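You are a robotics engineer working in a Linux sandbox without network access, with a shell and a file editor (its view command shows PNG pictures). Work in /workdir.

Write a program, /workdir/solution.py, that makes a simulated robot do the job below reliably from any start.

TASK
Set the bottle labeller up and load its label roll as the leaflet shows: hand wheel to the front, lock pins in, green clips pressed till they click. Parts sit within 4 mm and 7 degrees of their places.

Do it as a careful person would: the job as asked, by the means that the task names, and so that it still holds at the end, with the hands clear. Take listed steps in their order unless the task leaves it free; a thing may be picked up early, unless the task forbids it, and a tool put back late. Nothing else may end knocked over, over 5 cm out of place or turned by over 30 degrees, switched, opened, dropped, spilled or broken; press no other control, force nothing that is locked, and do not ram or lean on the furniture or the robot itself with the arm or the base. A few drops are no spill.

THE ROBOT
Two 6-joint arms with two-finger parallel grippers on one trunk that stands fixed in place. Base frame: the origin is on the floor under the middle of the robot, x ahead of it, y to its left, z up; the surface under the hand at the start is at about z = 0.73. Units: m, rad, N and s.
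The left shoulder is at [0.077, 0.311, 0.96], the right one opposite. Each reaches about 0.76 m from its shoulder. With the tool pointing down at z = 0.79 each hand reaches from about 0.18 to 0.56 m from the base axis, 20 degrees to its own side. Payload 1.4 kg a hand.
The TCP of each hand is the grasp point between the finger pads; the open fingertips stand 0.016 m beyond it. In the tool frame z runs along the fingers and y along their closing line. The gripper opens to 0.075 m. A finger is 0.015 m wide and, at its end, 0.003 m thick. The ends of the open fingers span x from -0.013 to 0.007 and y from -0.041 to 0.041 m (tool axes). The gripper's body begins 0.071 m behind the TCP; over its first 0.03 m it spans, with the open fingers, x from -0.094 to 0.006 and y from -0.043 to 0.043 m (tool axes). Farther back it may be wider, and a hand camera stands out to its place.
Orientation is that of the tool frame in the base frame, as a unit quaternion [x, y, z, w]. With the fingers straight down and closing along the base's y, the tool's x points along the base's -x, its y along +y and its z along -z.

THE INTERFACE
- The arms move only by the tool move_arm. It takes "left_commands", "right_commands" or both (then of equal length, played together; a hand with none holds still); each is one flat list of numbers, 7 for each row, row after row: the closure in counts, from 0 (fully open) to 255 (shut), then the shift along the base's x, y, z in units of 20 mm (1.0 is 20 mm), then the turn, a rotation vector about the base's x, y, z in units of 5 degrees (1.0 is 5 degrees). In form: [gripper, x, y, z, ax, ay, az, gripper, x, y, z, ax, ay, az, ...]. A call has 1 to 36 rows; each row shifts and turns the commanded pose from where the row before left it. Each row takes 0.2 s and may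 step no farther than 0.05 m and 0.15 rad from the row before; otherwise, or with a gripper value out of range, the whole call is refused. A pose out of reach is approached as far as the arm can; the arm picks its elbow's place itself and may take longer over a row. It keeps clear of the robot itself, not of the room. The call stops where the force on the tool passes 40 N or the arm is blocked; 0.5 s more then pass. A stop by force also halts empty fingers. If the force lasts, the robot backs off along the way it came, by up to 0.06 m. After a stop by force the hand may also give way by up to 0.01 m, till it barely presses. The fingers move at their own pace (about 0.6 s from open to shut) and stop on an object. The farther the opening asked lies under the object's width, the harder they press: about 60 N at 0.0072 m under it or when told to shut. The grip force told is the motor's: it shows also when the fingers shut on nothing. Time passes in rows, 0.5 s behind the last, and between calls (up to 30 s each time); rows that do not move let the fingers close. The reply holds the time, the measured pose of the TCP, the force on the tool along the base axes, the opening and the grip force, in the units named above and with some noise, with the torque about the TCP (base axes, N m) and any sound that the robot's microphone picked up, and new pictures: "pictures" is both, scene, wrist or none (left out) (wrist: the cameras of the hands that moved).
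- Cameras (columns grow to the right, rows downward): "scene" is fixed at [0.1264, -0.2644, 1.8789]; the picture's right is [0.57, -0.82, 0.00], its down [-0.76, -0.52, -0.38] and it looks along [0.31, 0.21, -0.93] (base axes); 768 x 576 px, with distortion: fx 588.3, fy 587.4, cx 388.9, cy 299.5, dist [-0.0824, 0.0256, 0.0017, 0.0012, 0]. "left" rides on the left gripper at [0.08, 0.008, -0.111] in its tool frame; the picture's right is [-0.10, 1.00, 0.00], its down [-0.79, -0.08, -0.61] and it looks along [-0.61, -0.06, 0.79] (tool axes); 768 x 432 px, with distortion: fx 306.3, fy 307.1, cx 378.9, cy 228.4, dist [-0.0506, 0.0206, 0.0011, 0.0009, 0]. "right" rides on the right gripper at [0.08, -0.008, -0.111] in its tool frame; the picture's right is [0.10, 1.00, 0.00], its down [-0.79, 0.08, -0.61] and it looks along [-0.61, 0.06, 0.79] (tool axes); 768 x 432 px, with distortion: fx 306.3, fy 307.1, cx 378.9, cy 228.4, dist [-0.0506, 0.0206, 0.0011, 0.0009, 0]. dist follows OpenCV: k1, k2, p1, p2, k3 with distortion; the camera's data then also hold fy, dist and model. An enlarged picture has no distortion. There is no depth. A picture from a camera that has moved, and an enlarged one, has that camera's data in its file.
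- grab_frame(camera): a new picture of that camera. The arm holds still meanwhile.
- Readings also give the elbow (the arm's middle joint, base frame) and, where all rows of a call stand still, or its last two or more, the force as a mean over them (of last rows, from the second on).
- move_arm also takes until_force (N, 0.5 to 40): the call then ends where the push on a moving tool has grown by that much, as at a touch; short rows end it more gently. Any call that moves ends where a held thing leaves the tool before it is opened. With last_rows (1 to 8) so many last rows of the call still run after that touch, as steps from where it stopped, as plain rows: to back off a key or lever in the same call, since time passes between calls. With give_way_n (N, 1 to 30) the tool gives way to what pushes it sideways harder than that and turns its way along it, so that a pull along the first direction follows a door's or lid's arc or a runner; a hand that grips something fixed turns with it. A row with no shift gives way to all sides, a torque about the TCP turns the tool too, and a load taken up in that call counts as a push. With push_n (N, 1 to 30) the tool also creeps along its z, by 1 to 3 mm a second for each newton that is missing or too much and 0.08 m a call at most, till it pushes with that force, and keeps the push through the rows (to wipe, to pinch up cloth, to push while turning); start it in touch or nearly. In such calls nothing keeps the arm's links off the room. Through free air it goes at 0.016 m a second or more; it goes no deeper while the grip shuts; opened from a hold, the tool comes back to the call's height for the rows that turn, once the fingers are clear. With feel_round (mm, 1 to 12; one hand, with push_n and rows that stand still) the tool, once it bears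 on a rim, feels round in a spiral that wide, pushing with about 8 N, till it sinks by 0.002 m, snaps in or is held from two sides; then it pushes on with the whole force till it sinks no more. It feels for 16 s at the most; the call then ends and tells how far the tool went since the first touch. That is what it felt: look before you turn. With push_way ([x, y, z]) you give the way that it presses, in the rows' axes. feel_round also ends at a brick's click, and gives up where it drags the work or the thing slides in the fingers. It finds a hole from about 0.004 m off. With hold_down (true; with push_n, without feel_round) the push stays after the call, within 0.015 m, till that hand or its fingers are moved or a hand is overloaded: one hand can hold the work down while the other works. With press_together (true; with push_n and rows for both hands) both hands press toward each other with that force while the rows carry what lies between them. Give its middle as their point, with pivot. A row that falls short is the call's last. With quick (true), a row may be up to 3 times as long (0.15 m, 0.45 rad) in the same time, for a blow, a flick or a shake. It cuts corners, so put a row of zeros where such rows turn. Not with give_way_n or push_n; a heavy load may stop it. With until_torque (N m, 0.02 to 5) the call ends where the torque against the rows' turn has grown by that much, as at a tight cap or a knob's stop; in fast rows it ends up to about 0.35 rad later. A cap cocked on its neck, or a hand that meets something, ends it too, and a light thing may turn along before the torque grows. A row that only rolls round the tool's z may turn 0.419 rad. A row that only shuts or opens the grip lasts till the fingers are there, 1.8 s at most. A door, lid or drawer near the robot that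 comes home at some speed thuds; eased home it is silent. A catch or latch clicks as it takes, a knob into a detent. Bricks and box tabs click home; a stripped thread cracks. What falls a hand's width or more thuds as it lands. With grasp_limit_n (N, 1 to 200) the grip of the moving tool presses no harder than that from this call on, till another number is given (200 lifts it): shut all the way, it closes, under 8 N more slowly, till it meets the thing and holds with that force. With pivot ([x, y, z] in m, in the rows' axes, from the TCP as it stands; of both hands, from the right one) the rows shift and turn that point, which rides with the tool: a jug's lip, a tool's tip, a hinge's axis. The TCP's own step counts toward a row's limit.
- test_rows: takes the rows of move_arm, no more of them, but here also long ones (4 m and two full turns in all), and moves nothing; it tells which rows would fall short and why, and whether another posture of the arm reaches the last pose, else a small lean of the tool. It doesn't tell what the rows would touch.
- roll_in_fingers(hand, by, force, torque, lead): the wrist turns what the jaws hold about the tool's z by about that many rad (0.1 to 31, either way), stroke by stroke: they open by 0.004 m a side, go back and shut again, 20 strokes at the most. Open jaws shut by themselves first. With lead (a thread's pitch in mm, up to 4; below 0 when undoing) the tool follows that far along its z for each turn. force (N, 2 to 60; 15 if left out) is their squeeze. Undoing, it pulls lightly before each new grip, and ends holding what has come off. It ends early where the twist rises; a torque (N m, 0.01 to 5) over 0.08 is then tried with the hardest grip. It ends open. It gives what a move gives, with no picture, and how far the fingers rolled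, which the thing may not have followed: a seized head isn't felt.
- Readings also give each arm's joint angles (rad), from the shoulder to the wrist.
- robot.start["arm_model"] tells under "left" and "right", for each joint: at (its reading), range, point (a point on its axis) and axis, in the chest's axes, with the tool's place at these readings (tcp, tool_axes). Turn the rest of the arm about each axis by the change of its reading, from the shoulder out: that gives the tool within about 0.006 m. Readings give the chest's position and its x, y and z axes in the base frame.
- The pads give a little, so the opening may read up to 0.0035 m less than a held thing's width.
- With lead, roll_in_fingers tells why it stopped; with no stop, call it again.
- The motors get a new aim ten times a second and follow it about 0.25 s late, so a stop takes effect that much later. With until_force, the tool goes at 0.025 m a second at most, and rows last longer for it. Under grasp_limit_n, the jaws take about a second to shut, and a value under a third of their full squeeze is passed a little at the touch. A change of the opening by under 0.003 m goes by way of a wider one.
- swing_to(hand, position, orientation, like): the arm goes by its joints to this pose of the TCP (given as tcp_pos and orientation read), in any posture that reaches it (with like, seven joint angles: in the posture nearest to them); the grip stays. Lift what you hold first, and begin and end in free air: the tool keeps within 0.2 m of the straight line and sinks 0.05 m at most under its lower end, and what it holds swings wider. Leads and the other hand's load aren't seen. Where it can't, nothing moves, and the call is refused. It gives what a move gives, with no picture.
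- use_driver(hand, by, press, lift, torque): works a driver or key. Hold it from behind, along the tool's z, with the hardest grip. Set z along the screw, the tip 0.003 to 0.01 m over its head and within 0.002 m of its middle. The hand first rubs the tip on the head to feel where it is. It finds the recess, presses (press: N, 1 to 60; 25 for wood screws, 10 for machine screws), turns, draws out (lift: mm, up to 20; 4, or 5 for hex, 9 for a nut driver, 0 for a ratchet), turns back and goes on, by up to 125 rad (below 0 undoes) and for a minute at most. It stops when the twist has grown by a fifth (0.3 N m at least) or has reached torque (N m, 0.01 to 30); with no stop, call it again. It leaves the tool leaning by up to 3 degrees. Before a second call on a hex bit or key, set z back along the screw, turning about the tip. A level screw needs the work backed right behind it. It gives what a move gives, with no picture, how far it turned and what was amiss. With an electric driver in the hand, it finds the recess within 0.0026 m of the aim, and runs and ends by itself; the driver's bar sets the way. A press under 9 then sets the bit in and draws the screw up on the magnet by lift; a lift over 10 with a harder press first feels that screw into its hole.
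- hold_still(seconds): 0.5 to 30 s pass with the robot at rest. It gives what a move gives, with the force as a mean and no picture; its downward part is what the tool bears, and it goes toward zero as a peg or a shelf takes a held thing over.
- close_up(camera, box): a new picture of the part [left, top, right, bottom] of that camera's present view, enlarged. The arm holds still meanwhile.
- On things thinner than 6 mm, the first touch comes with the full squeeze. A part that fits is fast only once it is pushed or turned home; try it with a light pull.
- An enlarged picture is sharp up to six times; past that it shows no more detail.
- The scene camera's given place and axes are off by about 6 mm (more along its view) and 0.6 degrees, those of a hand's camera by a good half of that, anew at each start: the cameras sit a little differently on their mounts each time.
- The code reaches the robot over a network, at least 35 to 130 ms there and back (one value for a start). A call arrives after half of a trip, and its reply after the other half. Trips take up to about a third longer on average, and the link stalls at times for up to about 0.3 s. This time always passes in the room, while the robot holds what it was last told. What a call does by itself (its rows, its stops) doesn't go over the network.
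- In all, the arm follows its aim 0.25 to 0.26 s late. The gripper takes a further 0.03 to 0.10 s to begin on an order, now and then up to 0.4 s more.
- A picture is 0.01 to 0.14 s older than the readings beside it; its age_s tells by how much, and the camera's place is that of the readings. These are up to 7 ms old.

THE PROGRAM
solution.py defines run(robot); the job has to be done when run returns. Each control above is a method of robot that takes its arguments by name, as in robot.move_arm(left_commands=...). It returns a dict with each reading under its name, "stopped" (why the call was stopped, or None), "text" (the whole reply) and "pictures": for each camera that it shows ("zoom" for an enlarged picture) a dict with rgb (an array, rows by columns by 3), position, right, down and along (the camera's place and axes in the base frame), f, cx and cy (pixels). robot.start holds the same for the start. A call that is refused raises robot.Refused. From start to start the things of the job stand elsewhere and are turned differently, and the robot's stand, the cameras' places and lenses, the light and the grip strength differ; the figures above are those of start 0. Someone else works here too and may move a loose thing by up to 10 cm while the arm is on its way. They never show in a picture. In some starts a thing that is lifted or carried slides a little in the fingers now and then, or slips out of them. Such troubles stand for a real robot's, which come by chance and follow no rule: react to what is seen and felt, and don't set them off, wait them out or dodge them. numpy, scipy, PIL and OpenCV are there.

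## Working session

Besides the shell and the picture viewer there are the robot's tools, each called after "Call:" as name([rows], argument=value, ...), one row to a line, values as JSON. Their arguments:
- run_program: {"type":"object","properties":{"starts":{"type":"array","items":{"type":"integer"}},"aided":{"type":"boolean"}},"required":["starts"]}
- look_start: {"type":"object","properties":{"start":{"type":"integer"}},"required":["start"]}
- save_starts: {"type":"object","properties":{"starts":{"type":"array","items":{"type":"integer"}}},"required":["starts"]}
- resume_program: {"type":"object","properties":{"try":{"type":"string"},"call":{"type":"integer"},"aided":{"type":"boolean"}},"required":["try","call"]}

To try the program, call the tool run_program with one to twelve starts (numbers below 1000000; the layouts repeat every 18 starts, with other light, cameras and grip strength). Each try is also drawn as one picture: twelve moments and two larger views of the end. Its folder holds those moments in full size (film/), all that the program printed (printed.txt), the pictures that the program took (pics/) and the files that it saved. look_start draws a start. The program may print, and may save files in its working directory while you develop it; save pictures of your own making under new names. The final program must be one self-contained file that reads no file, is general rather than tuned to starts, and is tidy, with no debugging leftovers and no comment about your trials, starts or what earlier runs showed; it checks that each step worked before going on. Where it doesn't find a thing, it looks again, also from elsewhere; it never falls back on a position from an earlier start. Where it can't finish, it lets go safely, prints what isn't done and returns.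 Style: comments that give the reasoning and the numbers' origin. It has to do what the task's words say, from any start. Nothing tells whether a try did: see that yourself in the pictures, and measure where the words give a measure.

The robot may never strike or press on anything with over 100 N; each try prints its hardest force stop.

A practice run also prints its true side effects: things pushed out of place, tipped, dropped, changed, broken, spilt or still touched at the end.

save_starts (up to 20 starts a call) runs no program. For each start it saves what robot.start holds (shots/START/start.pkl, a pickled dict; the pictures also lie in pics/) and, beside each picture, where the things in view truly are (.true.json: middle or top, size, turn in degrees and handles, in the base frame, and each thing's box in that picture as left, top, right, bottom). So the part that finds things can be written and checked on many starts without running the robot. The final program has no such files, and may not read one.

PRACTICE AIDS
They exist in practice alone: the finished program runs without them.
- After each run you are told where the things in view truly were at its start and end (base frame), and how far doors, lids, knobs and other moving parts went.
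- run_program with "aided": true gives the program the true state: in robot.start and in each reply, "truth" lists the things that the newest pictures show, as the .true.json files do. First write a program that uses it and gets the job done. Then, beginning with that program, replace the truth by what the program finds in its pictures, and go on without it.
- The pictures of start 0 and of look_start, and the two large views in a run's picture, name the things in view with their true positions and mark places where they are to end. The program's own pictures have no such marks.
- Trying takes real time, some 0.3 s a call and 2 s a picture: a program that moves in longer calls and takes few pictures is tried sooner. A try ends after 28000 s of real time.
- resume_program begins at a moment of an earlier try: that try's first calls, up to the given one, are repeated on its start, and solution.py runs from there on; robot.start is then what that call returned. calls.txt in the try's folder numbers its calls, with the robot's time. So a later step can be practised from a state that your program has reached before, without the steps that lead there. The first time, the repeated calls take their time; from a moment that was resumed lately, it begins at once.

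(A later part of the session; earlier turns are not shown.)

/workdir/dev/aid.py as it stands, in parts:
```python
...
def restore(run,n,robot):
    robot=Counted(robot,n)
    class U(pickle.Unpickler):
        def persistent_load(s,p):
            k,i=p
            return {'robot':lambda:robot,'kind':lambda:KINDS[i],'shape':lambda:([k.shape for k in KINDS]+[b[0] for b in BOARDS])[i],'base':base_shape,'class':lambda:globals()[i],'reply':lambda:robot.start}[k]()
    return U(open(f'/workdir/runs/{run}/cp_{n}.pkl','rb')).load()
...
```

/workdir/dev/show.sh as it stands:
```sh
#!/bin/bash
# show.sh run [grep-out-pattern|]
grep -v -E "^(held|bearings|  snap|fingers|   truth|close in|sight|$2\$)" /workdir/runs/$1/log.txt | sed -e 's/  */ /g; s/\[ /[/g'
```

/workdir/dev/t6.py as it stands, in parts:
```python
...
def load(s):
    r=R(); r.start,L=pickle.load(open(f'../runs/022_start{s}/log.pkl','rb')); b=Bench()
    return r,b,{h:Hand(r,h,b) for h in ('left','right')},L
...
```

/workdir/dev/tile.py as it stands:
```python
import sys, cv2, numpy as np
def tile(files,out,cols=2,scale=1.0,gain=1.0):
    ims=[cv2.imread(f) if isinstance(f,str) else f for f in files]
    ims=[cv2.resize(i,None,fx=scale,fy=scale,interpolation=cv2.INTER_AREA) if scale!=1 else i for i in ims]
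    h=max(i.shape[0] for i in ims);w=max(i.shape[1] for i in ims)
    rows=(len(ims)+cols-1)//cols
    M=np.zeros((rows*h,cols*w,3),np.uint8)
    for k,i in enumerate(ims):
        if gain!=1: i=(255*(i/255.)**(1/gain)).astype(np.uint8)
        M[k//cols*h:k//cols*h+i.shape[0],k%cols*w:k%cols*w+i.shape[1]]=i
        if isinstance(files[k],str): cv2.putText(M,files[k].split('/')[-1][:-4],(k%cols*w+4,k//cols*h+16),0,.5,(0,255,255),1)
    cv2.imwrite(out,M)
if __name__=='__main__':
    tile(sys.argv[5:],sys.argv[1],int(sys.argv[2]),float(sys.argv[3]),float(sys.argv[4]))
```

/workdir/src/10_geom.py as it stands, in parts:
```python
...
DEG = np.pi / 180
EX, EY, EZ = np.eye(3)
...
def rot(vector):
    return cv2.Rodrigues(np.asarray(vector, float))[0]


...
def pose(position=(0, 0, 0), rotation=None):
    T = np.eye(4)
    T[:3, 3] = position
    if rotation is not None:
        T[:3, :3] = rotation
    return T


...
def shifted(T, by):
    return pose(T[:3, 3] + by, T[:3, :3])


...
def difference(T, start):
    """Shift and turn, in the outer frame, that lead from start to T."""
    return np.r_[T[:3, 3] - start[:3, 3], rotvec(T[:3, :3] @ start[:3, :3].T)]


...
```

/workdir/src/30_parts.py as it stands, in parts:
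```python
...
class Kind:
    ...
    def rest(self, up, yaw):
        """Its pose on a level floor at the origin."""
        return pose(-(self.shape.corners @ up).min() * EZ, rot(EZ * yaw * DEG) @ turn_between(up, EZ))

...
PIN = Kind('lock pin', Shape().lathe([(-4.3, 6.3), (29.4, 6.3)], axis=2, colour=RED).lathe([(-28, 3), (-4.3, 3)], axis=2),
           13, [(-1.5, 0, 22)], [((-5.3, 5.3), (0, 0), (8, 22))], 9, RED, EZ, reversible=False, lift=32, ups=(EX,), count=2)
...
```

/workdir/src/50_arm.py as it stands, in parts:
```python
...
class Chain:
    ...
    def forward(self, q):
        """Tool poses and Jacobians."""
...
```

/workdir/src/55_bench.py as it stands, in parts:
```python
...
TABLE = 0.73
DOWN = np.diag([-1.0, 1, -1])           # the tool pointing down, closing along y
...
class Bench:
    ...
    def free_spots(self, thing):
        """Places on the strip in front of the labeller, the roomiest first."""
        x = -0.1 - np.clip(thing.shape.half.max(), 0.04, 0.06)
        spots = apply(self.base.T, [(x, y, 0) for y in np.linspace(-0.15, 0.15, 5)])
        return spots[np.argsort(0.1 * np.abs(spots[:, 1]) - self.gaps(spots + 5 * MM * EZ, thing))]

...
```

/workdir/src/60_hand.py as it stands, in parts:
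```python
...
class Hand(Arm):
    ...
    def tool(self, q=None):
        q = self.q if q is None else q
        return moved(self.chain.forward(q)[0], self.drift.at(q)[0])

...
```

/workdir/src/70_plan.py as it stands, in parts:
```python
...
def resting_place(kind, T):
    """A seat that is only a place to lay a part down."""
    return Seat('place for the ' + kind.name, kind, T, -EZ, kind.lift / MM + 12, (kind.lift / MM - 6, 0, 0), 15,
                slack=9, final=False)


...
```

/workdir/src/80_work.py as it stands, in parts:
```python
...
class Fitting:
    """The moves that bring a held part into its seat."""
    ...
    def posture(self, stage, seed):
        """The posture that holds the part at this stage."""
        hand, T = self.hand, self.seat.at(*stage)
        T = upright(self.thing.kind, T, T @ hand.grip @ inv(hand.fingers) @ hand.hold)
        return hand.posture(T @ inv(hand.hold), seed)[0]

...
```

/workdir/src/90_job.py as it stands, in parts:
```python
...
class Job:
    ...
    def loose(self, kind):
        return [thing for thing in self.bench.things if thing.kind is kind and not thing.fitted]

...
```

```bash
cd /workdir; dev/show.sh 030_start4 "ways|shoved|line up|engaged|seen|gap|plan|press|locate|" | cut -c1-170 | head -190; echo ======; dev/show.sh 030_start7 "ways|shoved|line up|engaged|seen|gap|plan|press|locate|" | cut -c1-170 | tail -42; tail -5 runs/030_start7/calls.txt | cut -c1-200; tail runs/030_start7/printed.txt
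```

```text
BASE [519.3 -28.9 730. ] [0. 0. -0.3]
FOUND spool [329.6 48.4 751.8] TRUE
FOUND orange roller [465.7 -458. 751.8] TRUE
FOUND green clip [608.7 -281.7 746.4] TRUE
FOUND green clip [551.3 -281.2 745.9] TRUE
FOUND black roller [374.5 -343.7 754.3] TRUE
FOUND label roll [496.4 255.8 765.7] TRUE
== checkpoint survey call 46 t 89.60 cpu 44 21:15:00
route rear side plate 0.52 right rear side plate
== checkpoint t_rear_side_plate call 67 t 119.60 cpu 48 21:15:35
FINAL rear side plate [0.2 -0.2 0.1 -0. -0.4 0.1]
== checkpoint p_rear_side_plate call 95 t 146.10 cpu 53 21:16:26
route front side plate 0.02 right front side plate
== checkpoint t_front_side_plate call 109 t 165.60 cpu 57 21:16:57
FINAL front side plate [-0.5 -0.2 0.3 0. -0.5 -0. ]
== checkpoint p_front_side_plate call 135 t 191.50 cpu 61 21:17:46
route black roller 0.36 right black roller
== checkpoint t_black_roller call 152 t 213.60 cpu 64 21:18:38
DROPPING black roller at [513.1 -101.3 856.2]
MISHAP black roller the black roller slipped out of the fingers
== checkpoint m_black_roller call 155 t 222.30 cpu 65 21:18:50
MISHAP black roller the left arm was stopped on its way
== checkpoint m_black_roller call 186 t 313.30 cpu 92 21:20:42
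MISHAP black roller the left arm was stopped on its way
== checkpoint m_black_roller call 206 t 374.00 cpu 110 21:22:06
MISHAP black roller the left arm was stopped on its way
== checkpoint m_black_roller call 226 t 434.70 cpu 128 21:23:38
MISHAP black roller the left arm was stopped on its way
== checkpoint m_black_roller call 246 t 496.20 cpu 146 21:25:07
MISHAP black roller the left arm was stopped on its way
== checkpoint m_black_roller call 266 t 558.40 cpu 165 21:26:30
FAILED black roller
== checkpoint p_black_roller call 268 t 568.10 cpu 165 21:26:41
route orange roller 0.52 right orange roller
== checkpoint t_orange_roller call 284 t 590.00 cpu 170 21:27:18
FINAL orange roller [-2.2 -0.7 -0.3 -0. -0.2 -0.3]
== checkpoint p_orange_roller call 333 t 638.70 cpu 176 21:28:58
route peel plate 0.00 right peel plate
== checkpoint t_peel_plate call 349 t 659.40 cpu 179 21:29:31
FINAL peel plate [-1.1 0.7 0.1 2.6 -0. 0.1]
== checkpoint p_peel_plate call 420 t 731.20 cpu 185 21:32:01
route rear clip 0.96 right rear clip
== checkpoint t_rear_clip call 462 t 778.30 cpu 190 21:32:56
MISHAP rear clip the green clip does not go in
== checkpoint m_rear_clip call 816 t 1176.20 cpu 210 21:42:49
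FINAL place for the green clip [-1.6 0.9 0. -0.1 -0. 1.5]
route rear clip 0.73 right rear clip
== checkpoint t_rear_clip call 860 t 1223.80 cpu 219 21:43:57
FINAL rear clip [0.4 0.1 1.3 -0. -1.7 -0.1]
HEARD 'snap'
PRESSED True [574.3 -132.2 796.6]
== checkpoint p_rear_clip call 921 t 1300.20 cpu 234 21:46:34
route front clip 0.75 right front clip
== checkpoint t_front_clip call 934 t 1319.00 cpu 238 21:46:57
DROPPING green clip at [548.9 -195.3 864.8]
HEARD 'thud'
MISHAP front clip the green clip slipped out of the fingers
== checkpoint m_front_clip call 937 t 1326.00 cpu 238 21:47:03
FOUND green clip [482.4 -219.3 750.8] FALSE? 89
route front clip 17.90 right place for the green clip
MISHAP front clip the fingers missed the green clip
== checkpoint m_front_clip call 975 t 1404.60 cpu 348 21:49:58
route front clip 17.19 right place for the green clip
FOUND green clip [526.2 -210.5 745.5] FALSE? 71
MISHAP front clip the green clip is not where it was
== checkpoint m_front_clip call 981 t 1438.60 cpu 471 21:52:25
route front clip inf None front clip
MISHAP front clip the green clip lies so that no hand can take it
== checkpoint m_front_clip call 982 t 1446.50 cpu 628 21:55:06
FOUND green clip [523.3 -210.3 743.6] FALSE? 72
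route front clip inf None front clip
MISHAP front clip the green clip lies so that no hand can take it
== checkpoint m_front_clip call 987 t 1482.20 cpu 755 21:57:43
FOUND green clip [523.1 -210.5 744.5] FALSE? 72
route front clip inf None front clip
MISHAP front clip the green clip lies so that no hand can take it
== checkpoint m_front_clip call 991 t 1514.90 cpu 885 22:00:14
FAILED front clip
== checkpoint p_front_clip call 992 t 1547.50 cpu 885 22:00:30
route inner disc 0.67 left inner disc
== checkpoint t_inner_disc call 1022 t 1581.80 cpu 889 22:01:04
FINAL inner disc [-3. -0. -0.9 -0. -1.5 0.4]
== checkpoint p_inner_disc call 1070 t 1632.50 cpu 893 22:02:26
route label roll 0.02 left label roll
== checkpoint t_label_roll call 1091 t 1660.00 cpu 898 22:02:59
DROPPING label roll at [411. 97.5 838.6]
MISHAP label roll the label roll slipped out of the fingers
== checkpoint m_label_roll call 1094 t 1668.50 cpu 898 22:03:09
MISHAP label roll the left arm was stopped on its way
== checkpoint m_label_roll call 1118 t 1719.70 cpu 909 22:04:09
MISHAP label roll the left arm was stopped on its way
== checkpoint m_label_roll call 1146 t 1775.60 cpu 922 22:05:11
MISHAP label roll the left arm was stopped on its way
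== checkpoint m_label_roll call 1172 t 1829.10 cpu 933 22:06:07
MISHAP label roll the left arm was stopped on its way
== checkpoint m_label_roll call 1206 t 1884.30 cpu 946 22:07:13
MISHAP label roll the left arm was stopped on its way
== checkpoint m_label_roll call 1232 t 1936.80 cpu 956 22:08:14
FAILED label roll
== checkpoint p_label_roll call 1234 t 1945.90 cpu 956 22:08:21
route spool 1.72 left spool
== checkpoint t_spool call 1263 t 1982.00 cpu 961 22:09:00
FINAL spool [-0.8 -0.2 -2. -0. -1. -0.1]
== checkpoint p_spool call 1291 t 2012.60 cpu 966 22:09:55
route outer disc 0.02 left outer disc
== checkpoint t_outer_disc call 1311 t 2041.10 cpu 971 22:10:29
FINAL outer disc [4.3 -0.4 -1.2 -0. -0.3 0.5]
MISHAP outer disc the guide disc did not stay in its place
== checkpoint m_outer_disc call 1338 t 2070.20 cpu 977 22:11:18
route outer disc 0.02 left outer disc
== checkpoint t_outer_disc call 1354 t 2090.70 cpu 980 22:11:43
FINAL outer disc [3.7 -0.1 -1.2 -0. -0.8 1.1]
MISHAP outer disc the guide disc did not stay in its place
== checkpoint m_outer_disc call 1385 t 2119.90 cpu 983 22:12:30
route outer disc 0.02 left outer disc
== checkpoint t_outer_disc call 1402 t 2140.80 cpu 986 22:12:57
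FINAL outer disc [4. -0.3 -1.2 -0. -0.6 0.7]
MISHAP outer disc the guide disc did not stay in its place
== checkpoint m_outer_disc call 1424 t 2161.60 cpu 990 22:13:39
route outer disc 0.02 left outer disc
== checkpoint t_outer_disc call 1439 t 2180.60 cpu 993 22:14:04
FINAL outer disc [4.1 -0.1 -1.2 -0. -0.8 1.2]
MISHAP outer disc the guide disc did not stay in its place
== checkpoint m_outer_disc call 1470 t 2211.20 cpu 997 22:14:57
route outer disc 0.02 left outer disc
== checkpoint t_outer_disc call 1487 t 2232.40 cpu 1001 22:15:23
FINAL outer disc [5.4 -0.5 -1.2 0. 0.1 1.7]
MISHAP outer disc the guide disc did not stay in its place
== checkpoint m_outer_disc call 1510 t 2254.90 cpu 1005 22:16:03
route outer disc 0.02 left outer disc
== checkpoint t_outer_disc call 1525 t 2274.30 cpu 1008 22:16:26
FINAL outer disc [3.2 -0.3 -1.3 -0. -0.5 0.9]
== checkpoint p_outer_disc call 1552 t 2300.90 cpu 1013 22:17:09
route left lock pin 0.04 left left lock pin
== checkpoint t_left_lock_pin call 1572 t 2329.10 cpu 1018 22:17:38
FINAL left lock pin [-0.3 0.2 -0.3 -0.3 -0.4 -0. ]
== checkpoint p_left_lock_pin call 1606 t 2365.30 cpu 1022 22:18:30
route right lock pin 0.02 left right lock pin
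== checkpoint t_right_lock_pin call 1623 t 2388.80 cpu 1025 22:18:54
DROPPING lock pin at [593.8 346.7 885.6]
MISHAP right lock pin the lock pin slipped out of the fingers
== checkpoint m_right_lock_pin call 1626 t 2394.80 cpu 1025 22:18:59
MISHAP right lock pin the left arm was stopped on its way
== checkpoint m_right_lock_pin call 1661 t 2442.80 cpu 1035 22:19:50
MISHAP right lock pin the left arm was stopped on its way
== checkpoint m_right_lock_pin call 1695 t 2495.80 cpu 1044 22:20:41
MISHAP right lock pin the left arm was stopped on its way
== checkpoint m_right_lock_pin call 1725 t 2546.60 cpu 1052 22:21:30
MISHAP right lock pin the left arm was stopped on its way
== checkpoint m_right_lock_pin call 1751 t 2596.50 cpu 1060 22:22:14
MISHAP right lock pin the left arm was stopped on its way
== checkpoint m_right_lock_pin call 1783 t 2647.70 cpu 1068 22:23:04
FAILED right lock pin
== checkpoint p_right_lock_pin call 1785 t 2656.90 cpu 1069 22:23:09
======
== checkpoint p_black_roller call 258 t 361.60 cpu 80 21:21:59
route orange roller 0.04 right orange roller
== checkpoint t_orange_roller call 274 t 387.20 cpu 85 21:22:37
FINAL orange roller [-0.9 -0.1 -0.5 -0. -0.2 -0.2]
== checkpoint p_orange_roller call 350 t 464.90 cpu 91 21:25:17
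route peel plate 0.00 right peel plate
== checkpoint t_peel_plate call 365 t 485.30 cpu 95 21:25:48
FINAL peel plate [1.5 -0. 0.3 0.2 -0.1 -0.2]
== checkpoint p_peel_plate call 394 t 520.70 cpu 99 21:27:01
route rear clip 1.07 right rear clip
== checkpoint t_rear_clip call 418 t 552.70 cpu 105 21:27:49
FINAL rear clip [1.8 -0. 0.8 0.3 -0.9 0.6]
HEARD 'snap'
PRESSED True [573.3 -125. 795.8]
== checkpoint p_rear_clip call 615 t 785.90 cpu 121 21:34:30
route front clip 0.91 right front clip
== checkpoint t_front_clip call 629 t 806.90 cpu 126 21:34:55
DROPPING green clip at [475.2 -134.5 862.2]
MISHAP front clip the green clip slipped out of the fingers
== checkpoint m_front_clip call 632 t 815.30 cpu 126 21:35:02
MISHAP front clip the green clip was not found
== checkpoint m_front_clip call 664 t 898.20 cpu 143 21:36:19
MISHAP front clip the green clip was not found
== checkpoint m_front_clip call 695 t 976.60 cpu 157 21:37:33
MISHAP front clip the green clip was not found
== checkpoint m_front_clip call 726 t 1054.40 cpu 170 21:38:44
MISHAP front clip the green clip was not found
== checkpoint m_front_clip call 757 t 1132.30 cpu 184 21:39:53
MISHAP front clip the green clip was not found
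== checkpoint m_front_clip call 788 t 1210.40 cpu 198 21:41:11
FAILED front clip
== checkpoint p_front_clip call 789 t 1214.90 cpu 198 21:41:14
route inner disc 0.96 left inner disc
== checkpoint t_inner_disc call 807 t 1237.00 cpu 202 21:41:39
FINAL inner disc [-4.7 0.1 -0.9 -0. -1.5 0.3]
== checkpoint p_inner_disc call 852 t 1285.70 cpu 208 21:42:52
route label roll 0.02 left label roll
== checkpoint t_label_roll call 865 t 1305.30 cpu 212 21:43:17
DROPPING label roll at [407.8 137.7 828.9]
MISHAP label roll the label roll slipped out of the fingers
== checkpoint m_label_roll call 868 t 1312.20 cpu 212 21:43:22
FOUND label roll [708.3 -477.1 758.3] FALSE? 796
876 1330.8 s move_arm
877 1332.4 s move_arm
878 1332.5 s grab_frame
879 1334.0 s grab_frame
880 1334.1 s close_up
black roller: the black roller slipped out of the fingers
front clip: the green clip slipped out of the fingers
front clip: the green clip was not found
front clip: the green clip was not found
front clip: the green clip was not found
front clip: the green clip was not found
front clip: the green clip was not found
FAILED front clip
label roll: the label roll slipped out of the fingers
```

```bash
cd /workdir; cat dev/lib.py; cat dev/t12.py; cat dev/t1.py | head -40; ls runs/030_start3/cp_* | tr '\n' ' '
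```

```text
import glob,os,pickle,json,sys
_G=globals()
for f in sorted(glob.glob('/workdir/src/[0-9]*.py')):
    exec(compile(open(f).read(),f,'exec'),_G)
np.set_printoptions(precision=2,suppress=True,linewidth=200)
from tile import tile
def draw(view,bodies,others=(),k=0,scale=1,img=None,col=(0,255,255),gain=1.3):
    p=view.pictures[k]
    if img is None:
        img=(255*(p.rgb[:,:,::-1]/255.)**(1/gain)).astype(np.uint8)
        img=cv2.resize(img,None,fx=scale,fy=scale,interpolation=cv2.INTER_CUBIC)
    m=view._marks(p,bodies,np.eye(4),others,3,3000)
    for u in m.pixel:
        cv2.circle(img,tuple(np.round(((u+.5)*scale-.5)*16).astype(int)),10,col,-1,cv2.LINE_AA,4)
    return img
def loadpic(path):
    d=json.load(open(path[:-4]+'.json')); d['rgb']=cv2.imread(path)[:,:,::-1]; return Picture(d)
exec(open('/workdir/dev/aid.py').read())
QUIET=[True]
def note(*a):
    if not QUIET[0]: print(*[f'{x:.2f}' if isinstance(x,(float,np.floating)) else x for x in a])
def snap(*a,**k): pass
from lib import *
class R: pass
rng=np.random.default_rng(int(sys.argv[1]))
for idx in map(int,sys.argv[2:]):
  for rep in range(3):
    s=int(rng.integers(18))
    r=R(); r.start=pickle.load(open(f'../shots/{s}/start.pkl','rb')); j=Job(r); tb=true_bench(s); b=j.bench; b.base,b.boards,b.things=tb.base,tb.boards,tb.things
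    S=seats(b.base.T)
    for seat in S[:idx]:
        th=j.loose(seat.kind)[0]; th.T=seat.goal; th.fitted=True
    seat=S[idx]; kind=seat.kind; th=j.loose(kind)[-1]
    for o in j.loose(kind)[:-1]: b.things.remove(o)
    ups={PLATE:[EX,-EX],CLIP:[EX,-EZ],DISC:[EX],ROLL:[EX],SPOOL:[EX],PIN:[EX],PEEL:[EY]}.get(kind,[EZ])
    while 1:
        up=ups[rng.integers(len(ups))]; yaw=rng.uniform(0,360); spot=np.array([rng.uniform(.31,.45),rng.uniform(-.4,.4),TABLE])
        T=shifted(kind.rest(up,yaw),spot)
        if b.has_room(th,T): break
    th.T=T; t=time.time(); out=[]
    try:
      for _ in range(4):
        h,th,pl=j.route(seat); j.busy=h; c,T,G=plan(h,th,pl)
        ln=lambda M:np.degrees(np.arctan2(-M[2,0],-M[2,2]))
        out.append('%s c%.1f pick%.0f put%.0f'%(h.side[0],c,ln(T@G),ln(pl.goal@G)))
        if pl is seat: break
        out.append('[%s up%s]'%((pl.goal[:2,3]*1e3).round(),pl.goal[2,:3].round())); th.T=pl.goal
    except Mishap as e: out.append('FAIL')
    print(s,seat.name,up,'%.0f'%yaw,(spot[:2]*1e3).round(),*out,'%.0fs'%(time.time()-t),flush=True)
from lib import *
class R: pass
for s in map(int,sys.argv[1:]):
    r=R(); r.start=pickle.load(open(f'../shots/{s}/start.pkl','rb')); j=Job(r); tb=true_bench(s); b=j.bench; b.base,b.boards,b.things=tb.base,tb.boards,tb.things
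    out=[]; t=time.time()
    for k,seat in enumerate(seats(b.base.T)):
        t0=time.time(); h,th,pl=j.route(seat)
        if pl is not seat:
            out.append('[shift %s %s %.0f %.0fs]'%(h.side,pl.goal[:3,3],np.degrees(rotvec(pl.goal[:3,:3])[2]),time.time()-t0)); th.T=pl.goal; h,th,pl=j.route(seat)
        j.busy=h
        c,T,G=plan(h,th,seat)
        out.append('%s:%s'%(h.side[0]+seat.name.split()[-1][:2],'%.1f/%d'%(c,round(np.degrees(np.arctan2(G[0,2],-G[2,2]))))))
        th.T=seat.goal; th.fitted=True
    print(s,' '.join(out),'%.0fs'%(time.time()-t),flush=True)
runs/030_start3/cp_1015.pkl runs/030_start3/cp_103.pkl runs/030_start3/cp_1035.pkl runs/030_start3/cp_1055.pkl runs/030_start3/cp_1057.pkl runs/030_start3/cp_106.pkl runs/030_start3/cp_1100.pkl runs/030_start3/cp_1167.pkl runs/030_start3/cp_1183.pkl runs/030_start3/cp_1186.pkl runs/030_start3/cp_1201.pkl runs/030_start3/cp_1238.pkl runs/030_start3/cp_1265.pkl runs/030_start3/cp_1279.pkl runs/030_start3/cp_129.pkl runs/030_start3/cp_1293.pkl runs/030_start3/cp_1328.pkl runs/030_start3/cp_1445.pkl runs/030_start3/cp_1461.pkl runs/030_start3/cp_1462.pkl runs/030_start3/cp_160.pkl runs/030_start3/cp_198.pkl runs/030_start3/cp_228.pkl runs/030_start3/cp_247.pkl runs/030_start3/cp_33.pkl runs/030_start3/cp_367.pkl runs/030_start3/cp_383.pkl runs/030_start3/cp_412.pkl runs/030_start3/cp_426.pkl runs/030_start3/cp_429.pkl runs/030_start3/cp_445.pkl runs/030_start3/cp_488.pkl runs/030_start3/cp_49.pkl runs/030_start3/cp_508.pkl runs/030_start3/cp_616.pkl runs/030_start3/cp_657.pkl runs/030_start3/cp_665.pkl runs/030_start3/cp_669.pkl runs/030_start3/cp_678.pkl runs/030_start3/cp_703.pkl runs/030_start3/cp_818.pkl runs/030_start3/cp_83.pkl runs/030_start3/cp_841.pkl runs/030_start3/cp_844.pkl runs/030_start3/cp_861.pkl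 runs/030_start3/cp_893.pkl runs/030_start3/cp_908.pkl runs/030_start3/cp_940.pkl runs/030_start3/cp_944.pkl runs/030_start3/cp_975.pkl runs/030_start3/cp_995.pkl 
```

```bash
cd /workdir/dev; cat > t20.py <<'E'
from lib import *
class R: pass
r=R(); r.start=pickle.load(open('../shots/3/start.pkl','rb')); r.Refused=Exception
j=restore('030_start3',975,r)
for h in j.hands:
    print(h.side,h.q,h.aim,h.T[:3,3],h.sag, h.chain.limits.T)
h=j.hands[1]
for h in j.hands:
  for lo in j.LOOKOUTS:
    x,y,lean=lo
    q,room=h.posture(pose((x, y if h.side == 'left' else -y, TABLE + 0.23), rot(-EY * lean * DEG) @ DOWN))
    print(h.side,lo,q,room)
E
python3 t20.py
```

```text
right [-0.5 -0.2  2.1  1.1  1.4 -0.4] [-0.4 -0.2  2.1  1.   1.4 -0.4] [ 0.3 -0.4  1. ] [ 0.  0. -0.  0.  0.  0.] [[-2.6 -1.5  0.7 -1.5  0.  -2.1]
 [ 3.   2.1  3.1  1.5  3.1  2.1]]
left [1.5 0.8 0.6 1.5 2.1 1.1] [1.5 0.8 0.6 1.5 2.1 1.1] [ 0.2 -0.2  1. ] [0. 0. 0. 0. 0. 0.] [[-2.6 -1.5  0.7 -1.5  0.  -2.1]
 [ 3.   2.1  3.1  1.5  3.1  2.1]]
right (0.27, 0.4, 19) [-0.5 -0.2  2.1  1.   1.4 -0.4] 0.3734486726096297
right (0.27, 0.14, 19) [ 0.6 -0.1  2.   1.   1.7  0.7] 0.5216591811507107
right (0.3, 0.28, 3) [0.1 0.  1.9 1.2 1.6 0.1] 0.31761971577370174
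right (0.42, 0.42, 12) [-0.3  0.4  1.4  1.2  1.5 -0.3] 0.36489475888114375
right (0.4, 0.16, 15) [0.4 0.3 1.5 1.1 1.6 0.4] 0.4497802866826164
right (0.42, 0, 5) [0.6 1.1 0.7 1.5 1.6 0.7] -1.0
right (0.3, 0.58, 15) [-0.8  0.4  1.5  1.2  1.4 -0.8] 0.3841172287256134
left (0.27, 0.4, 19) [-0.5 -0.3  2.1  1.   1.4 -0.5] 0.38022112744358155
left (0.27, 0.14, 19) [ 0.7 -0.2  2.   1.   1.7  0.6] 0.5478553632814234
left (0.3, 0.28, 3) [ 0.1 -0.   1.9  1.2  1.5  0. ] 0.35693817515547877
left (0.42, 0.42, 12) [-0.3  0.4  1.4  1.1  1.5 -0.3] 0.43786768969595236
left (0.4, 0.16, 15) [0.4 0.3 1.6 1.  1.6 0.4] 0.49730932911001857
left (0.42, 0, 5) [0.6 1.  0.7 1.5 1.6 0.6] -1.0
left (0.3, 0.58, 15) [3.  0.3 0.7 1.5 3.  2.1] -1.0
```

```bash
cd /workdir; grep -l "slipped" runs/0[0-2]*/log.txt runs/0[0-2]*/printed.txt 2>/dev/null; for r in 025_start10 025_start17; do echo == $r; grep -n -B14 -A3 "MISHAP.*slipped" runs/$r/log.txt | cut -c1-170; done; grep -h "MISHAP" runs/02[3-9]*/log.txt | sort | uniq -c | sort -rn | head -30
```

```text
runs/025_start10/log.txt
runs/025_start17/log.txt
runs/025_start10/printed.txt
runs/025_start17/printed.txt
== 025_start10
198-plan 0.67 25.00
199-fingers 0.93 [-0.4 -2.9 -3.5]
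200-bearings 0.91 1412 [-3.9  0.4  1.   0.5 -0.6 -0.1]
201-sight orange roller 0.82 725 score 0.79 seen 0.95 tint 0.78 0.00 [ 360.  -449.5  751.3] [-0.5 -1.7  1.9 -0.4 -0.3  0.3]
202-  snap 29
203-plan 0.19 25.00
204-fingers 0.94 [-0.3 -2.9 -3.5]
205-bearings 0.95 1049 [-0.6  2.1  1.5 -0.   0.3 -0.2]
206-sight orange roller 0.85 822 score 0.79 seen 1.00 tint 0.76 0.00 [ 358.8 -448.2  753. ] [-1.4  1.3  1.7  0.2  0.1 -0.3]
207-  snap 30
208-close in True [ 1.1 -1.5  1.5  0.1  0.  -0. ]
209-close in True [ 0.8 -1.   0.2  0.3  0.2  0.1]
210-gap 27.40 53.80
211-STOPPED stopped in row 8 (right hand): the held thing left the tool; the commanded pose is now the measured one
212:MISHAP orange roller the orange roller slipped out of the fingers
213-== checkpoint m_orange_roller call 243 t 376.10 cpu 118 19:46:29
214-bearings 0.73 801 [-0.1  2.  -1.   0.  -0.1  0.1]
215-sight orange roller 0.80 564 score 0.83 seen 1.00 tint 0.77 0.01 [ 358.5 -456.2  749.1] [ 0.8 -0.  -0.5  0.2  0.2 -0.3]
== 025_start17
467-sight guide disc 0.97 381 score 1.06 seen 0.86 tint 0.87 0.00 [466.3 229.6 772.1] [ 1.6  0.4 -0.  -0.  -1.6 -0.1]
468-plan 0.02 30.00
469-fingers 0.87 [5.4 0.  0. ]
470-bearings 0.77 1322 [-0.1  1.   0.1 -0.2  0.1  0.2]
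471-sight label roll 0.95 746 score 0.85 seen 0.98 tint 0.01 0.53 [436.5 125.4 766.5] [-0.7 -0.   0.8 -0.1  0.5 -0. ]
472-  snap 72
473-close in True [ 0.4  0.6  0.1 -0.1 -0.5  0.4]
474-close in True [ 0.8  0.4 -0.8 -0.1 -0.5  0.2]
475-gap 55.60 55.10
476-held 0.98 778 [-0.2 -0.1 -0.1  0.   0.1  0.1]
477-  snap 73
478-== checkpoint t_label_roll call 503 t 694.80 cpu 160 19:53:17
479-STOPPED stopped in row 17 (left hand): the held thing left the tool; the commanded pose is now the measured one
480-HEARD 'thud'
481:MISHAP label roll the label roll slipped out of the fingers
482-== checkpoint m_label_roll call 504 t 700.50 cpu 160 19:53:22
483-bearings 0.81 801 [ 1.7 -2.7  1.4  0.1  0.2  0. ]
484-bearings 0.85 687 [ 1.3 -1.  -0.2  0.2 -0.  -0.1]
     11 MISHAP label roll the label roll lies so that no hand can take it
     10 MISHAP front clip the green clip lies so that no hand can take it
      6 MISHAP spool the spool was not found
      3 MISHAP left lock pin the lock pin is not seen in the fingers
      3 MISHAP label roll the label roll was not found
      3 MISHAP black roller the black roller is not where it was
      3 MISHAP black roller the black roller is not seen in the fingers
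      1 MISHAP spool the spool is not where it was
      1 MISHAP spool the fingers missed the spool
      1 MISHAP right lock pin the lock pin did not stay in its place
      1 MISHAP rear clip the green clip did not stay in its place
      1 MISHAP rear clip the fingers missed the green clip
      1 MISHAP peel plate the peel plate does not go in
      1 MISHAP orange roller the orange roller slipped out of the fingers
      1 MISHAP left lock pin the lock pin does not go in
      1 MISHAP label roll the label roll slipped out of the fingers
      1 MISHAP label roll the label roll is not where it was
      1 MISHAP front clip the green clip is not where it was
```

```bash
cd /workdir; tail -22 runs/030_start7/log.txt | cut -c1-200; ls runs/030_start7/pics | tail -8; grep -n "FOUND lock pin" -A75 runs/030_start3/log.txt | cut -c1-200 | head -100
```

```text
fingers 0.86 [ 2.4  2.1 -3.2]
bearings 0.83 1040 [-0.2 -0.   0.4  0.2 -0.2  0. ]
ways [269]
sight label roll 0.96 739 score 268.60 seen 0.98 tint 0.05 0.32 [393.1 259.3 766.5] [ 0.1  0.   0.2 -0.  -0.1 -0.1]
  snap 81
close in True [ 0.4  0.3 -1.4 -0.2 -0.2 -0.3]
close in True [ 0.5  0.1 -1.1 -0.2 -0.2 -0.3]
gap 55.30 53.50
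held 0.99 761 [-0.5  0.  -1.1 -0.   2.9  0.5]
  snap 82
== checkpoint t_label_roll call 865 t 1305.30 cpu 212 21:43:17
DROPPING label roll at [407.8 137.7 828.9]
MISHAP label roll the label roll slipped out of the fingers
== checkpoint m_label_roll call 868 t 1312.20 cpu 212 21:43:22
bearings 0.79 746 [ 0.6 -1.7 -0.1  0.1  0.1 -0.2]
bearings 0.86 733 [-0.1 -0.6 -1.  -0.  -0.   0.1]
ways [205]
sight label roll 0.97 558 score 205.20 seen 1.00 tint 0.01 0.55 [372.  144.9 748.8] [ 0.4  0.6 -0.8  0.   1.2 -0. ]
bearings 0.86 791 [-0.2  0.4  0.1 -0.1  0.  -0. ]
ways [50]
sight label roll 0.77 296 score 50.40 seen 1.00 tint 0.21 0.49 [ 710.3 -477.4  757.3] [ 0.2 10.6 -1.2  1.4 -0.2 -0.3]
FOUND label roll [ 708.3 -477.1  758.3] FALSE? 796
933_zoom.json
933_zoom.png
936_right.json
936_right.png
937_right.json
937_right.png
938_zoom.json
938_zoom.png
1098:FOUND lock pin [629.2 173.6 744.7] FALSE? 74
1099-route right lock pin 16.38 left place for the lock pin
1100-plan 3.94 -60.00
1101-fingers 0.91 [-0.5 -2.2  0.4]
1102-bearings 0.82 1339 [-0.2 -2.1 -1.2  0.4 -0.4  0.2]
1103-ways [73]
1104-sight lock pin 0.92 228 score 73.20 seen 0.94 tint 0.91 0.00 [627.2 172.2 744.7] [-1.9 -1.3  0.  -0.  -0.1  1.4]
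1105-  snap 153
1106-plan 3.94 -60.00
1107-fingers 0.96 [-0.7 -2.2  0.6]
1108-bearings 0.77 1265 [ 0.1  0.6 -0.2 -0.3  0.1 -0.4]
1109-ways [64]
1110-sight lock pin 0.90 213 score 64.20 seen 0.95 tint 0.92 0.03 [626.6 172.5 744.9] [-0.8  0.4  0.2  0.  -0.  -0.6]
1111-  snap 154
1112-close in True [ 0.1 -0.6  0.8  0.1 -0.2 -0.1]
1113-close in True [-0.5 -0.6  0.6  0.2 -0.2  0. ]
1114-gap 17.80 50.00
1115-MISHAP right lock pin the fingers missed the lock pin
1116-== checkpoint m_right_lock_pin call 1265 t 1904.50 cpu 659 22:09:39
1117-route right lock pin 16.32 left place for the lock pin
1118-plan 3.87 -60.00
1119-fingers 0.91 [-0.2 -2.2  0.3]
1120-bearings 0.81 1302 [-0.   2.4 -0.1  0.1 -0.1  0.3]
1121-ways [70]
1122-sight lock pin 0.91 228 score 70.20 seen 0.98 tint 0.91 0.00 [627.4 172.4 744.8] [ 1.  -0.  -0.1 -0.1  1.2  2.2]
1123-  snap 155
1124-plan 3.77 -60.00
1125-fingers 0.95 [-0.1 -2.1 -0.2]
1126-bearings 0.78 1245 [ 0.8  2.1  0.1 -0.   0.1  0.1]
1127-ways [73]
1128-sight lock pin 0.93 219 score 72.60 seen 1.00 tint 0.92 0.02 [627.4 172.6 744.8] [-0.   0.3  0.  -0.   0.5 -0.5]
1129-  snap 156
1130-close in True [ 0.8  0.5 -0.   0.   0.   0. ]
1131-close in True [-0.1  0.1  1.6  0.4 -0.2  0.1]
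1132-gap 17.20 50.10
1133-MISHAP right lock pin the fingers missed the lock pin
1134-== checkpoint m_right_lock_pin call 1279 t 1939.90 cpu 674 22:10:36
1135-route right lock pin 16.18 left place for the lock pin
1136-plan 3.72 -60.00
1137-fingers 0.91 [-0.1 -2.2 -0.1]
1138-bearings 0.73 1343 [-1.2 -0.6  0.3  0.2  0.   0.1]
1139-ways [71]
1140-sight lock pin 0.90 235 score 71.00 seen 1.00 tint 0.91 0.00 [626.7 173.2 745.1] [-0.4  0.9  0.2  0.1 -0.3  3.2]
1141-  snap 157
1142-plan 3.68 -60.00
1143-fingers 0.96 [-0.2 -2.1 -0.2]
1144-bearings 0.72 1295 [-0.   0.7  0.1  0.2  0.2  0.5]
1145-ways [76]
1146-sight lock pin 0.94 222 score 75.80 seen 1.00 tint 0.92 0.03 [626.4 172.8 745.2] [ 0.  -0.2  0.1 -0.1  0.4  0.2]
1147-  snap 158
1148-close in True [-0.9  0.5  1.7 -0.1 -0.2  0.2]
1149-close in True [ 0.2 -0.3  1.  -0.1 -0.4  0.1]
1150-gap 18.00 49.90
1151-MISHAP right lock pin the fingers missed the lock pin
1152-== checkpoint m_right_lock_pin call 1293 t 1973.90 cpu 688 22:11:27
1153-route right lock pin 16.07 left place for the lock pin
1154-plan 3.62 -60.00
1155-fingers 0.91 [-0.1 -2.2 -0.2]
1156-bearings 0.72 1273 [-0.3  2.   0.9 -0.2  0.3 -0.1]
1157-ways [73]
1158-sight lock pin 0.92 227 score 72.80 seen 1.00 tint 0.91 0.00 [626.9 170.2 745.1] [ 0.5 -2.6 -0.   0.1 -0.5  1.1]
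1159-  snap 159
1160-plan 4.06 -60.00
1161-fingers 0.95 [-0.2 -2.1 -0.2]
1162-bearings 0.72 1253 [-1.5  0.8  0.6 -0.   0.1 -0.1]
1163-ways [78]
1164-sight lock pin 0.95 221 score 78.40 seen 1.00 tint 0.92 0.02 [626.3 169.8 745.5] [-0.7 -0.4  0.3 -0.1  0.5 -0. ]
1165-  snap 160
1166-close in True [ 0.7  0.  -0.  -0.1 -0.6  0.1]
1167-close in False [ 3.6  0.2  2.5 -0.3 -1.   0.2]
1168-close in False [ 1.7  0.   2.  -0.1 -0.4  0.1]
1169-gap 11.60 49.50
1170-held 0.92 143 [ 0.5 -0.1 -0.2  0.2 -0.1  0. ]
1171-  snap 161
1172-== checkpoint t_right_lock_pin call 1328 t 2023.10 cpu 699 22:12:38
1173-held 0.90 134 [-0.1 -0.1 -0.  -0.1  0.1  0. ]
```

```bash
cd /workdir; python3 dev/tile.py /tmp/a.png 2 0.9 1.0 runs/030_start3/s153.jpg runs/030_start3/s154.jpg runs/030_start7/pics/938_zoom.png runs/030_start7/pics/937_right.png; sed -n 1173,1260p runs/030_start3/log.txt | cut -c1-150 | grep -v -E "^(fingers|ways|  snap|bearings|held)"
```

```text
   truth-est [-1.9  5.9  0.8] elbow 1.51
   truth-est [-1.8  4.8  0.4] elbow 1.56
line up [54.3 10.1  5.1 -0.2  0.1 -0. ]
   truth-est [-1.2  3.4 -2. ] elbow 1.32
line up [110.7  60.2   1.1  -0.1  -1.2   0. ]
   truth-est [-1.4  5.  -0.5] elbow 0.99
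line up [192.2 111.6  -3.4  -0.4  -2.4   0. ]
   truth-est [-0.8  5.6  0.8] elbow 0.62
line up [114.9  65.3  -6.6   0.8  -2.5   0. ]
engaged [63.6 36.6 -6.3  1.3 -2.3  0. ]
shoved 56 0 0 1.5 [52.6 -6.7  0.3  0.4 -0.7  0. ]
shoved 45 0 0 1.5 [39.5 -8.3  1.   0.3 -0.3  0. ]
shoved 31 0 0 1.5 [27.7 -8.3 -0.2  0.2 -0.2  0. ]
shoved 20 0 0 1.5 [15.3 -8.5  1.   0.2 -0.2  0. ]
shoved 7 0 0 1.5 [ 4.1 -6.9 -0.4  0.1 -0.2  0. ]
shoved 0 0 0 1.5 [-2.  -9.6  0.9  0.2 -0.2  0. ]
   truth-est [-2.   3.   0.4] elbow 1.67
seen [  0.3 -11.4   2.8   0.1  -0.2   0. ]
   truth-est [-1.6  4.6  0.3] elbow 1.64
line up [42.4 -2.4  0.4  0.5 -0.4  0. ]
   truth-est [-1.9  4.5 -0.1] elbow 1.64
line up [30.8  2.4 -1.3 -0.5 -1.  -0. ]
engaged [22.3 -2.  -1.4 -0.5 -0.9 -0. ]
shoved 14 0 0 1.5 [10.3 -2.3  0.4 -0.5  0.2 -0. ]
shoved 2 0 0 1.5 [ 0.7  0.5  2.6 -0.1  0.7 -0. ]
   truth-est [-2.3  3.2  0.8] elbow 1.67
seen [0.9 0.9 3.9 0.2 0.6 0. ]
sight lock pin 0.91 220 score 69.00 seen 0.95 tint 0.93 0.00 [389.9  19.2 735.3] [ 7.4 -1.6 -1.   0.9 -0.5  0.3]
FINAL place for the lock pin [ 7.7 -1.2 -0.6  0.9 -0.5  0.3]
route right lock pin 6.89 left right lock pin
plan 6.89 55.00
sight lock pin 0.89 245 score 71.00 seen 1.00 tint 0.81 0.03 [391.   20.6 737.5] [ 0.8  1.   1.8 -1.1  0.6 -0.1]
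plan 4.59 55.00
sight lock pin 0.90 240 score 71.00 seen 1.00 tint 0.83 0.02 [390.9  20.4 737.1] [-0.  -0.2 -0.3 -0.6  0.3  0. ]
close in False [-3.3 -3.3 -1.4 -0.3 -0.6  0.7]
close in False [ 2.   0.8 13.   0.5  0.4  1. ]
MISHAP right lock pin the fingers did not get round the lock pin
== checkpoint m_right_lock_pin call 1445 t 2154.50 cpu 710 22:16:02
route right lock pin 5.77 left right lock pin
plan 5.77 60.00
sight lock pin 0.89 224 score 64.60 seen 1.00 tint 0.83 0.03 [390.9  20.4 737.5] [-0.1 -0.   0.4 -1.6  0.9 -0.1]
plan 5.91 60.00
```

View /tmp/a.png

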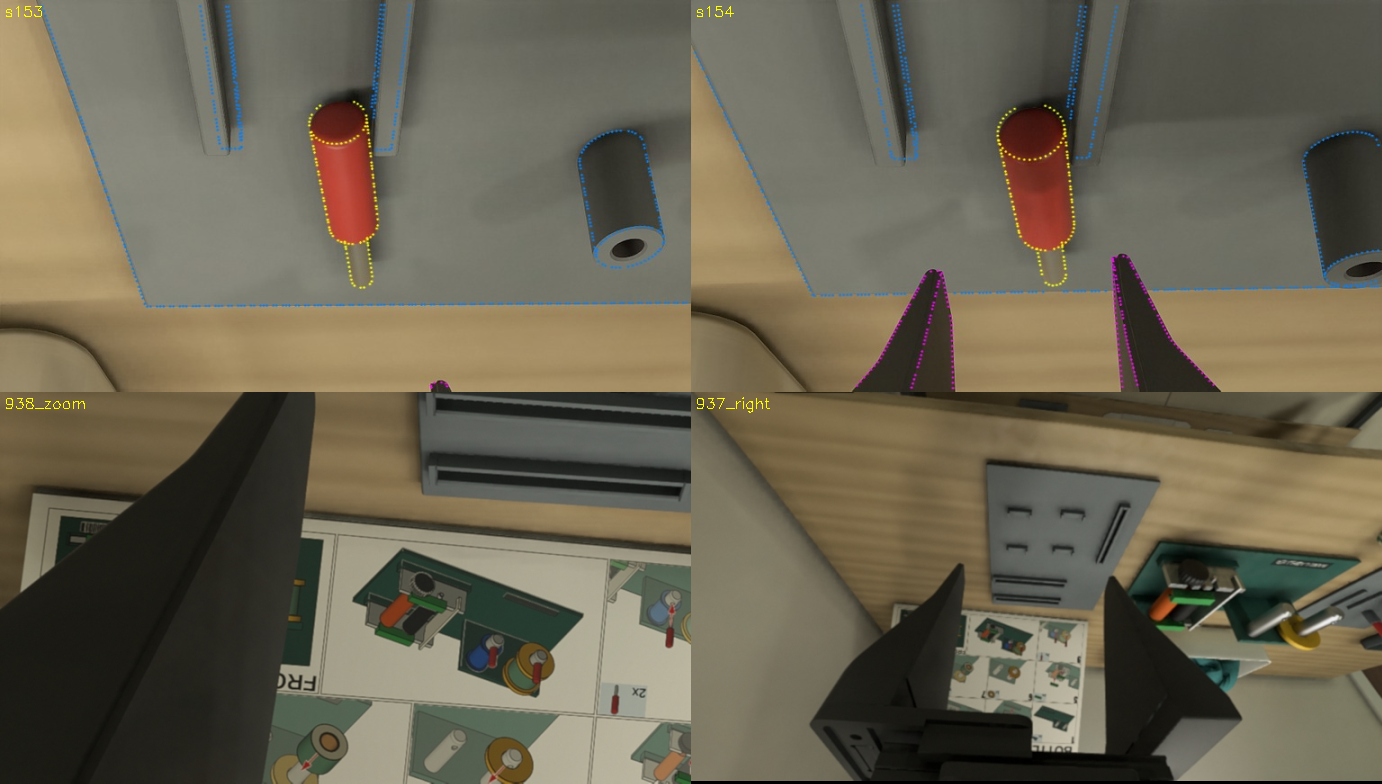

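```bash
cd /workdir/dev; cat > t20.py <<'E'
from lib import *
np.set_printoptions(precision=3)
class R: pass
r=R(); r.start=pickle.load(open('../shots/3/start.pkl','rb')); r.Refused=Exception
j=restore('030_start3',1328,r)
h=j.hands[1]; th=h.held
j2=restore('030_start3',1445,r); t2=j2.loose(PIN)[0]; print(t2.T)
for yaw in range(0,360,30):
  for spot in j.bench.free_spots(th):
    T=shifted(PIN.rest(EX,yaw),spot)
    if np.linalg.norm(T[:2,3]-t2.T[:2,3])<.015 and T[:3,2]@t2.T[:3,2]>.98:
        f=Fitting(h,resting_place(PIN,T)); print(T, h.grip)
        q=None
        for st in (59,44,26,0):
            q=f.posture((st,0,0),q); print(st,q,difference(h.tool(q)@h.hold,T)*1e3, h.chain.forward(q)[1][2,1])
E
python3 t20.py
```

```text
[[-0.008 -0.868  0.496  0.391]
 [-0.013  0.496  0.868  0.02 ]
 [-1.     0.    -0.015  0.737]
 [ 0.     0.     0.     1.   ]]
[[-0.     0.866  0.5    0.383]
 [-0.    -0.5    0.866  0.021]
 [ 1.     0.     0.     0.736]
 [ 0.     0.     0.     1.   ]] [[-0.5    0.    -0.866  0.012]
 [ 0.     1.     0.     0.   ]
 [ 0.866  0.    -0.5    0.021]
 [ 0.     0.     0.     1.   ]]
59 [ 0.537  0.69   1.608  0.828  0.993 -1.56 ] [ 0.004 -0.002 59.     0.353  0.594  0.088] -0.3941997947349267
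44 [ 0.537  0.718  1.626  0.782  0.993 -1.56 ] [ 0.004 -0.002 44.     0.353  0.592  0.091] -0.39407586309704906
26 [ 0.537  0.755  1.643  0.729  0.992 -1.56 ] [ 0.004 -0.003 26.     0.352  0.591  0.094] -0.3939337497188548
0 [ 0.536  0.812  1.66   0.655  0.992 -1.561] [ 0.004 -0.003  0.     0.351  0.59   0.096] -0.39375024165760203
```

```bash
cd /workdir; awk '/FOUND green clip \[475.2/{f=1} /FAILED front clip/{f=0} f' runs/030_start3/log.txt | cut -c1-150 | grep -v -E "^(fingers|bearings|held|shoved|engaged|   truth)" | head -120
```

```text
(no output)
```

```bash
cd /workdir; awk '/FOUND green clip \[ ?475.2/{f=1} /FAILED front clip/{f=0} f' runs/030_start3/log.txt | cut -c1-150 | grep -v -E "^(fingers|bearings|held|shoved|engaged|   truth)" | sed -e 's/  */ /g' | head -120
```

```text
FOUND green clip [ 475.2 -352.2 745.8] FALSE? 64
route front clip 18.87 right place for the green clip
plan 6.79 -130.00
ways [149, 102, 118, -29]
sight green clip 0.84 621 score 149.40 seen 0.95 tint 0.90 0.03 [ 474.6 -353.6 746.1] [-0.4 -1.5 0.3 -2. 0.8 -1.2]
 snap 64
plan 6.55 -125.00
ways [182, 97, 64, 15]
sight green clip 0.88 644 score 181.60 seen 0.93 tint 0.85 0.05 [ 473.9 -355.1 746.2] [ 0.5 -1.7 0.1 0.6 0. 0.7]
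 snap 65
close in True [ 1.5 0.7 0.4 0.2 -0.2 0.3]
close in True [ 0.3 0.1 1. -0.2 0.3 0.1]
gap 63.30 49.60
 snap 66
== checkpoint t_front_clip call 508 t 705.60 cpu 221 21:34:47
 snap 67
 snap 68
line up [24.4 -0.2 -2.5 -0.2 -2.5 -1.6]
 snap 69
line up [13.9 -4.7 -0.7 -0.2 -0.3 0.9]
 snap 70
seen [11.3 -2.2 -0.5 -0.2 -0.1 -0. ]
 snap 71
line up [26.5 -0.6 -0.6 -0.1 0.3 -0. ]
 snap 72
line up [14.1 -3.5 0.5 0.1 -0.4 1. ]
 snap 73
seen [11.6 -0.9 0.5 0.1 0.2 -0.1]
 snap 74
line up [27.7 -1.1 0.4 0.2 0.5 -0.3]
 snap 75
line up [14. -4.6 -0.1 0.4 -0.4 0.9]
 snap 76
seen [11.6 -1.1 -0.5 -0. 0.2 -0.2]
 snap 77
line up [27.6 -0.3 1.7 -0.2 0.5 0. ]
 snap 78
line up [13.7 -3.7 0.8 0.4 -0.6 0.9]
 snap 79
seen [11.8 -0.2 0.5 -0. 0.2 -0.4]
 snap 80
line up [27.7 -0.9 0.3 0. 0.6 -0.1]
 snap 81
line up [14. -3.7 0.1 0.2 0. 1.2]
 snap 82
seen [11.5 -2.5 0.1 0.3 0.1 -0.2]
MISHAP front clip the green clip does not go in
== checkpoint m_front_clip call 616 t 809.50 cpu 233 21:37:25
 snap 83
 snap 84
line up [ 3.3 1.3 -26.2 -0.7 0.2 -0.8]
 snap 85
line up [ -0.1 -2.4 -13.4 -0.6 0.9 0.1]
 snap 86
seen [ 1. -3.4 -8.1 1.4 3.6 2.7]
ways [250, 171, 57, -106]
sight green clip 0.98 666 score 250.40 seen 1.00 tint 1.00 0.01 [ 480.6 -352.8 749.7] [ 6.5 2.3 3.5 -12. 15.5 0.9]
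 snap 87
FINAL place for the green clip [ 6.6 2.3 3.5 -12. 15.5 0.8]
route front clip 16.77 right place for the green clip
plan 4.82 -110.00
ways [165, 169, 53, -114]
sight green clip 0.99 458 score 169.04 seen 1.00 tint 1.00 0.03 [ 481. -352.1 749.1] [ 0.6 0.7 -0.6 -62.3 66.2 4.2]
 snap 88
plan 3.29 -60.00
ways [157, 143, -78, 217]
sight green clip 0.93 698 score 217.24 seen 1.00 tint 0.99 0.05 [ 480.4 -352.4 747.8] [ -0.5 -0.2 -1.2 53. -60.6 -5. ]
 snap 89
STOPPED stopped in row 25 (right hand): the force on the tool passed its limit at 52 N (the readings are from after the stop); the commanded pose is n
MISHAP front clip the right arm was stopped on its way
== checkpoint m_front_clip call 657 t 892.20 cpu 320 21:40:15
route front clip 15.75 right place for the green clip
plan 3.94 -100.00
ways [158, 144, 148, -61]
sight green clip 0.96 434 score 157.60 seen 0.93 tint 0.99 0.01 [ 480.4 -352.6 748.9] [-0.5 0. 1. 4.2 -2.6 2.6]
 snap 90
plan 4.36 -105.00
ways [175, 73, 180, -118]
sight green clip 0.88 684 score 179.92 seen 1.00 tint 0.97 0.09 [ 481.2 -353.3 750.1] [ 0.6 -0.8 1.2 -118.4 125. 5.1]
 snap 91
STOPPED stopped in row 17 (right hand): the arm was blocked (hand on something outside); the commanded pose is now the measured one
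MISHAP front clip the right arm was stopped on its way
== checkpoint m_front_clip call 665 t 939.50 cpu 404 21:42:14
route front clip 0.09 right front clip
plan 0.09 30.00
ways [156, -53, 165, 57]
sight green clip 0.87 650 score 165.00 seen 1.00 tint 0.97 0.58 [ 485.7 -349.5 757.1] [ 4.8 3.8 6.9 116. -125.5 2.8]
 snap 92
MISHAP front clip the green clip lies so that it can't be taken for its place
== checkpoint m_front_clip call 669 t 946.90 cpu 406 21:42:23
route front clip 15.58 right place for the green clip
plan 3.77 -100.00
ways [30, -60, -112, -148]
sight green clip 0.69 338 score 30.20 seen 0.88 tint 1.00 0.04 [ 492.2 -344.4 745.6] [ 6.2 5.4 -11.4 3. -0.6 -0.4]
 snap 93
plan 4.81 -105.00
ways [-48, -96, -198, -3]
sight green clip 0.62 915 score -3.30 seen 0.99 tint 0.93 0.16 [ 482.5 -353.2 748.2] [ -8.4 -8. 1.7 64.3 -71.2 2.8]
 snap 94
ways [88, -55, 45, 154]
sight green clip 0.93 500 score 154.00 seen 0.99 tint 0.98 0.18 [ 489. -347.6 746.2] [ -1.5 -3.6 1. 60.8 -63.3 -1.6]
FOUND green clip [ 489. -347.6 746.2] FALSE? 50
MISHAP front clip the green clip is not where it was
== checkpoint m_front_clip call 678 t 989.50 cpu 504 21:44:55
route front clip 18.04 right place for the green clip
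plan 3.31 -75.00
ways [154, 63, 40, -100]
sight green clip 0.98 411 score 154.40 seen 0.86 tint 1.00 0.41 [ 490.2 -346. 745.3] [ 1.4 1.8 -0.8 -0.2 0.8 1.2]
 snap 95
plan 3.61 -75.00
ways [157, 56, -38, -142]
sight green clip 0.98 410 score 157.00 seen 0.81 tint 1.00 0.30 [ 490.3 -346.1 745.4] [0.1 0.1 0. 0.3 0.2 0.3]
 snap 96
close in True [ 0.4 0.7 -0.1 0.1 0. -0.3]
close in False [ 1.4 0.1 1.4 0.1 -0. -0.1]
gap 63.70 49.70
 snap 97
== checkpoint t_front_clip call 703 t 1056.70 cpu 548 21:47:19
 snap 98
 snap 99
```

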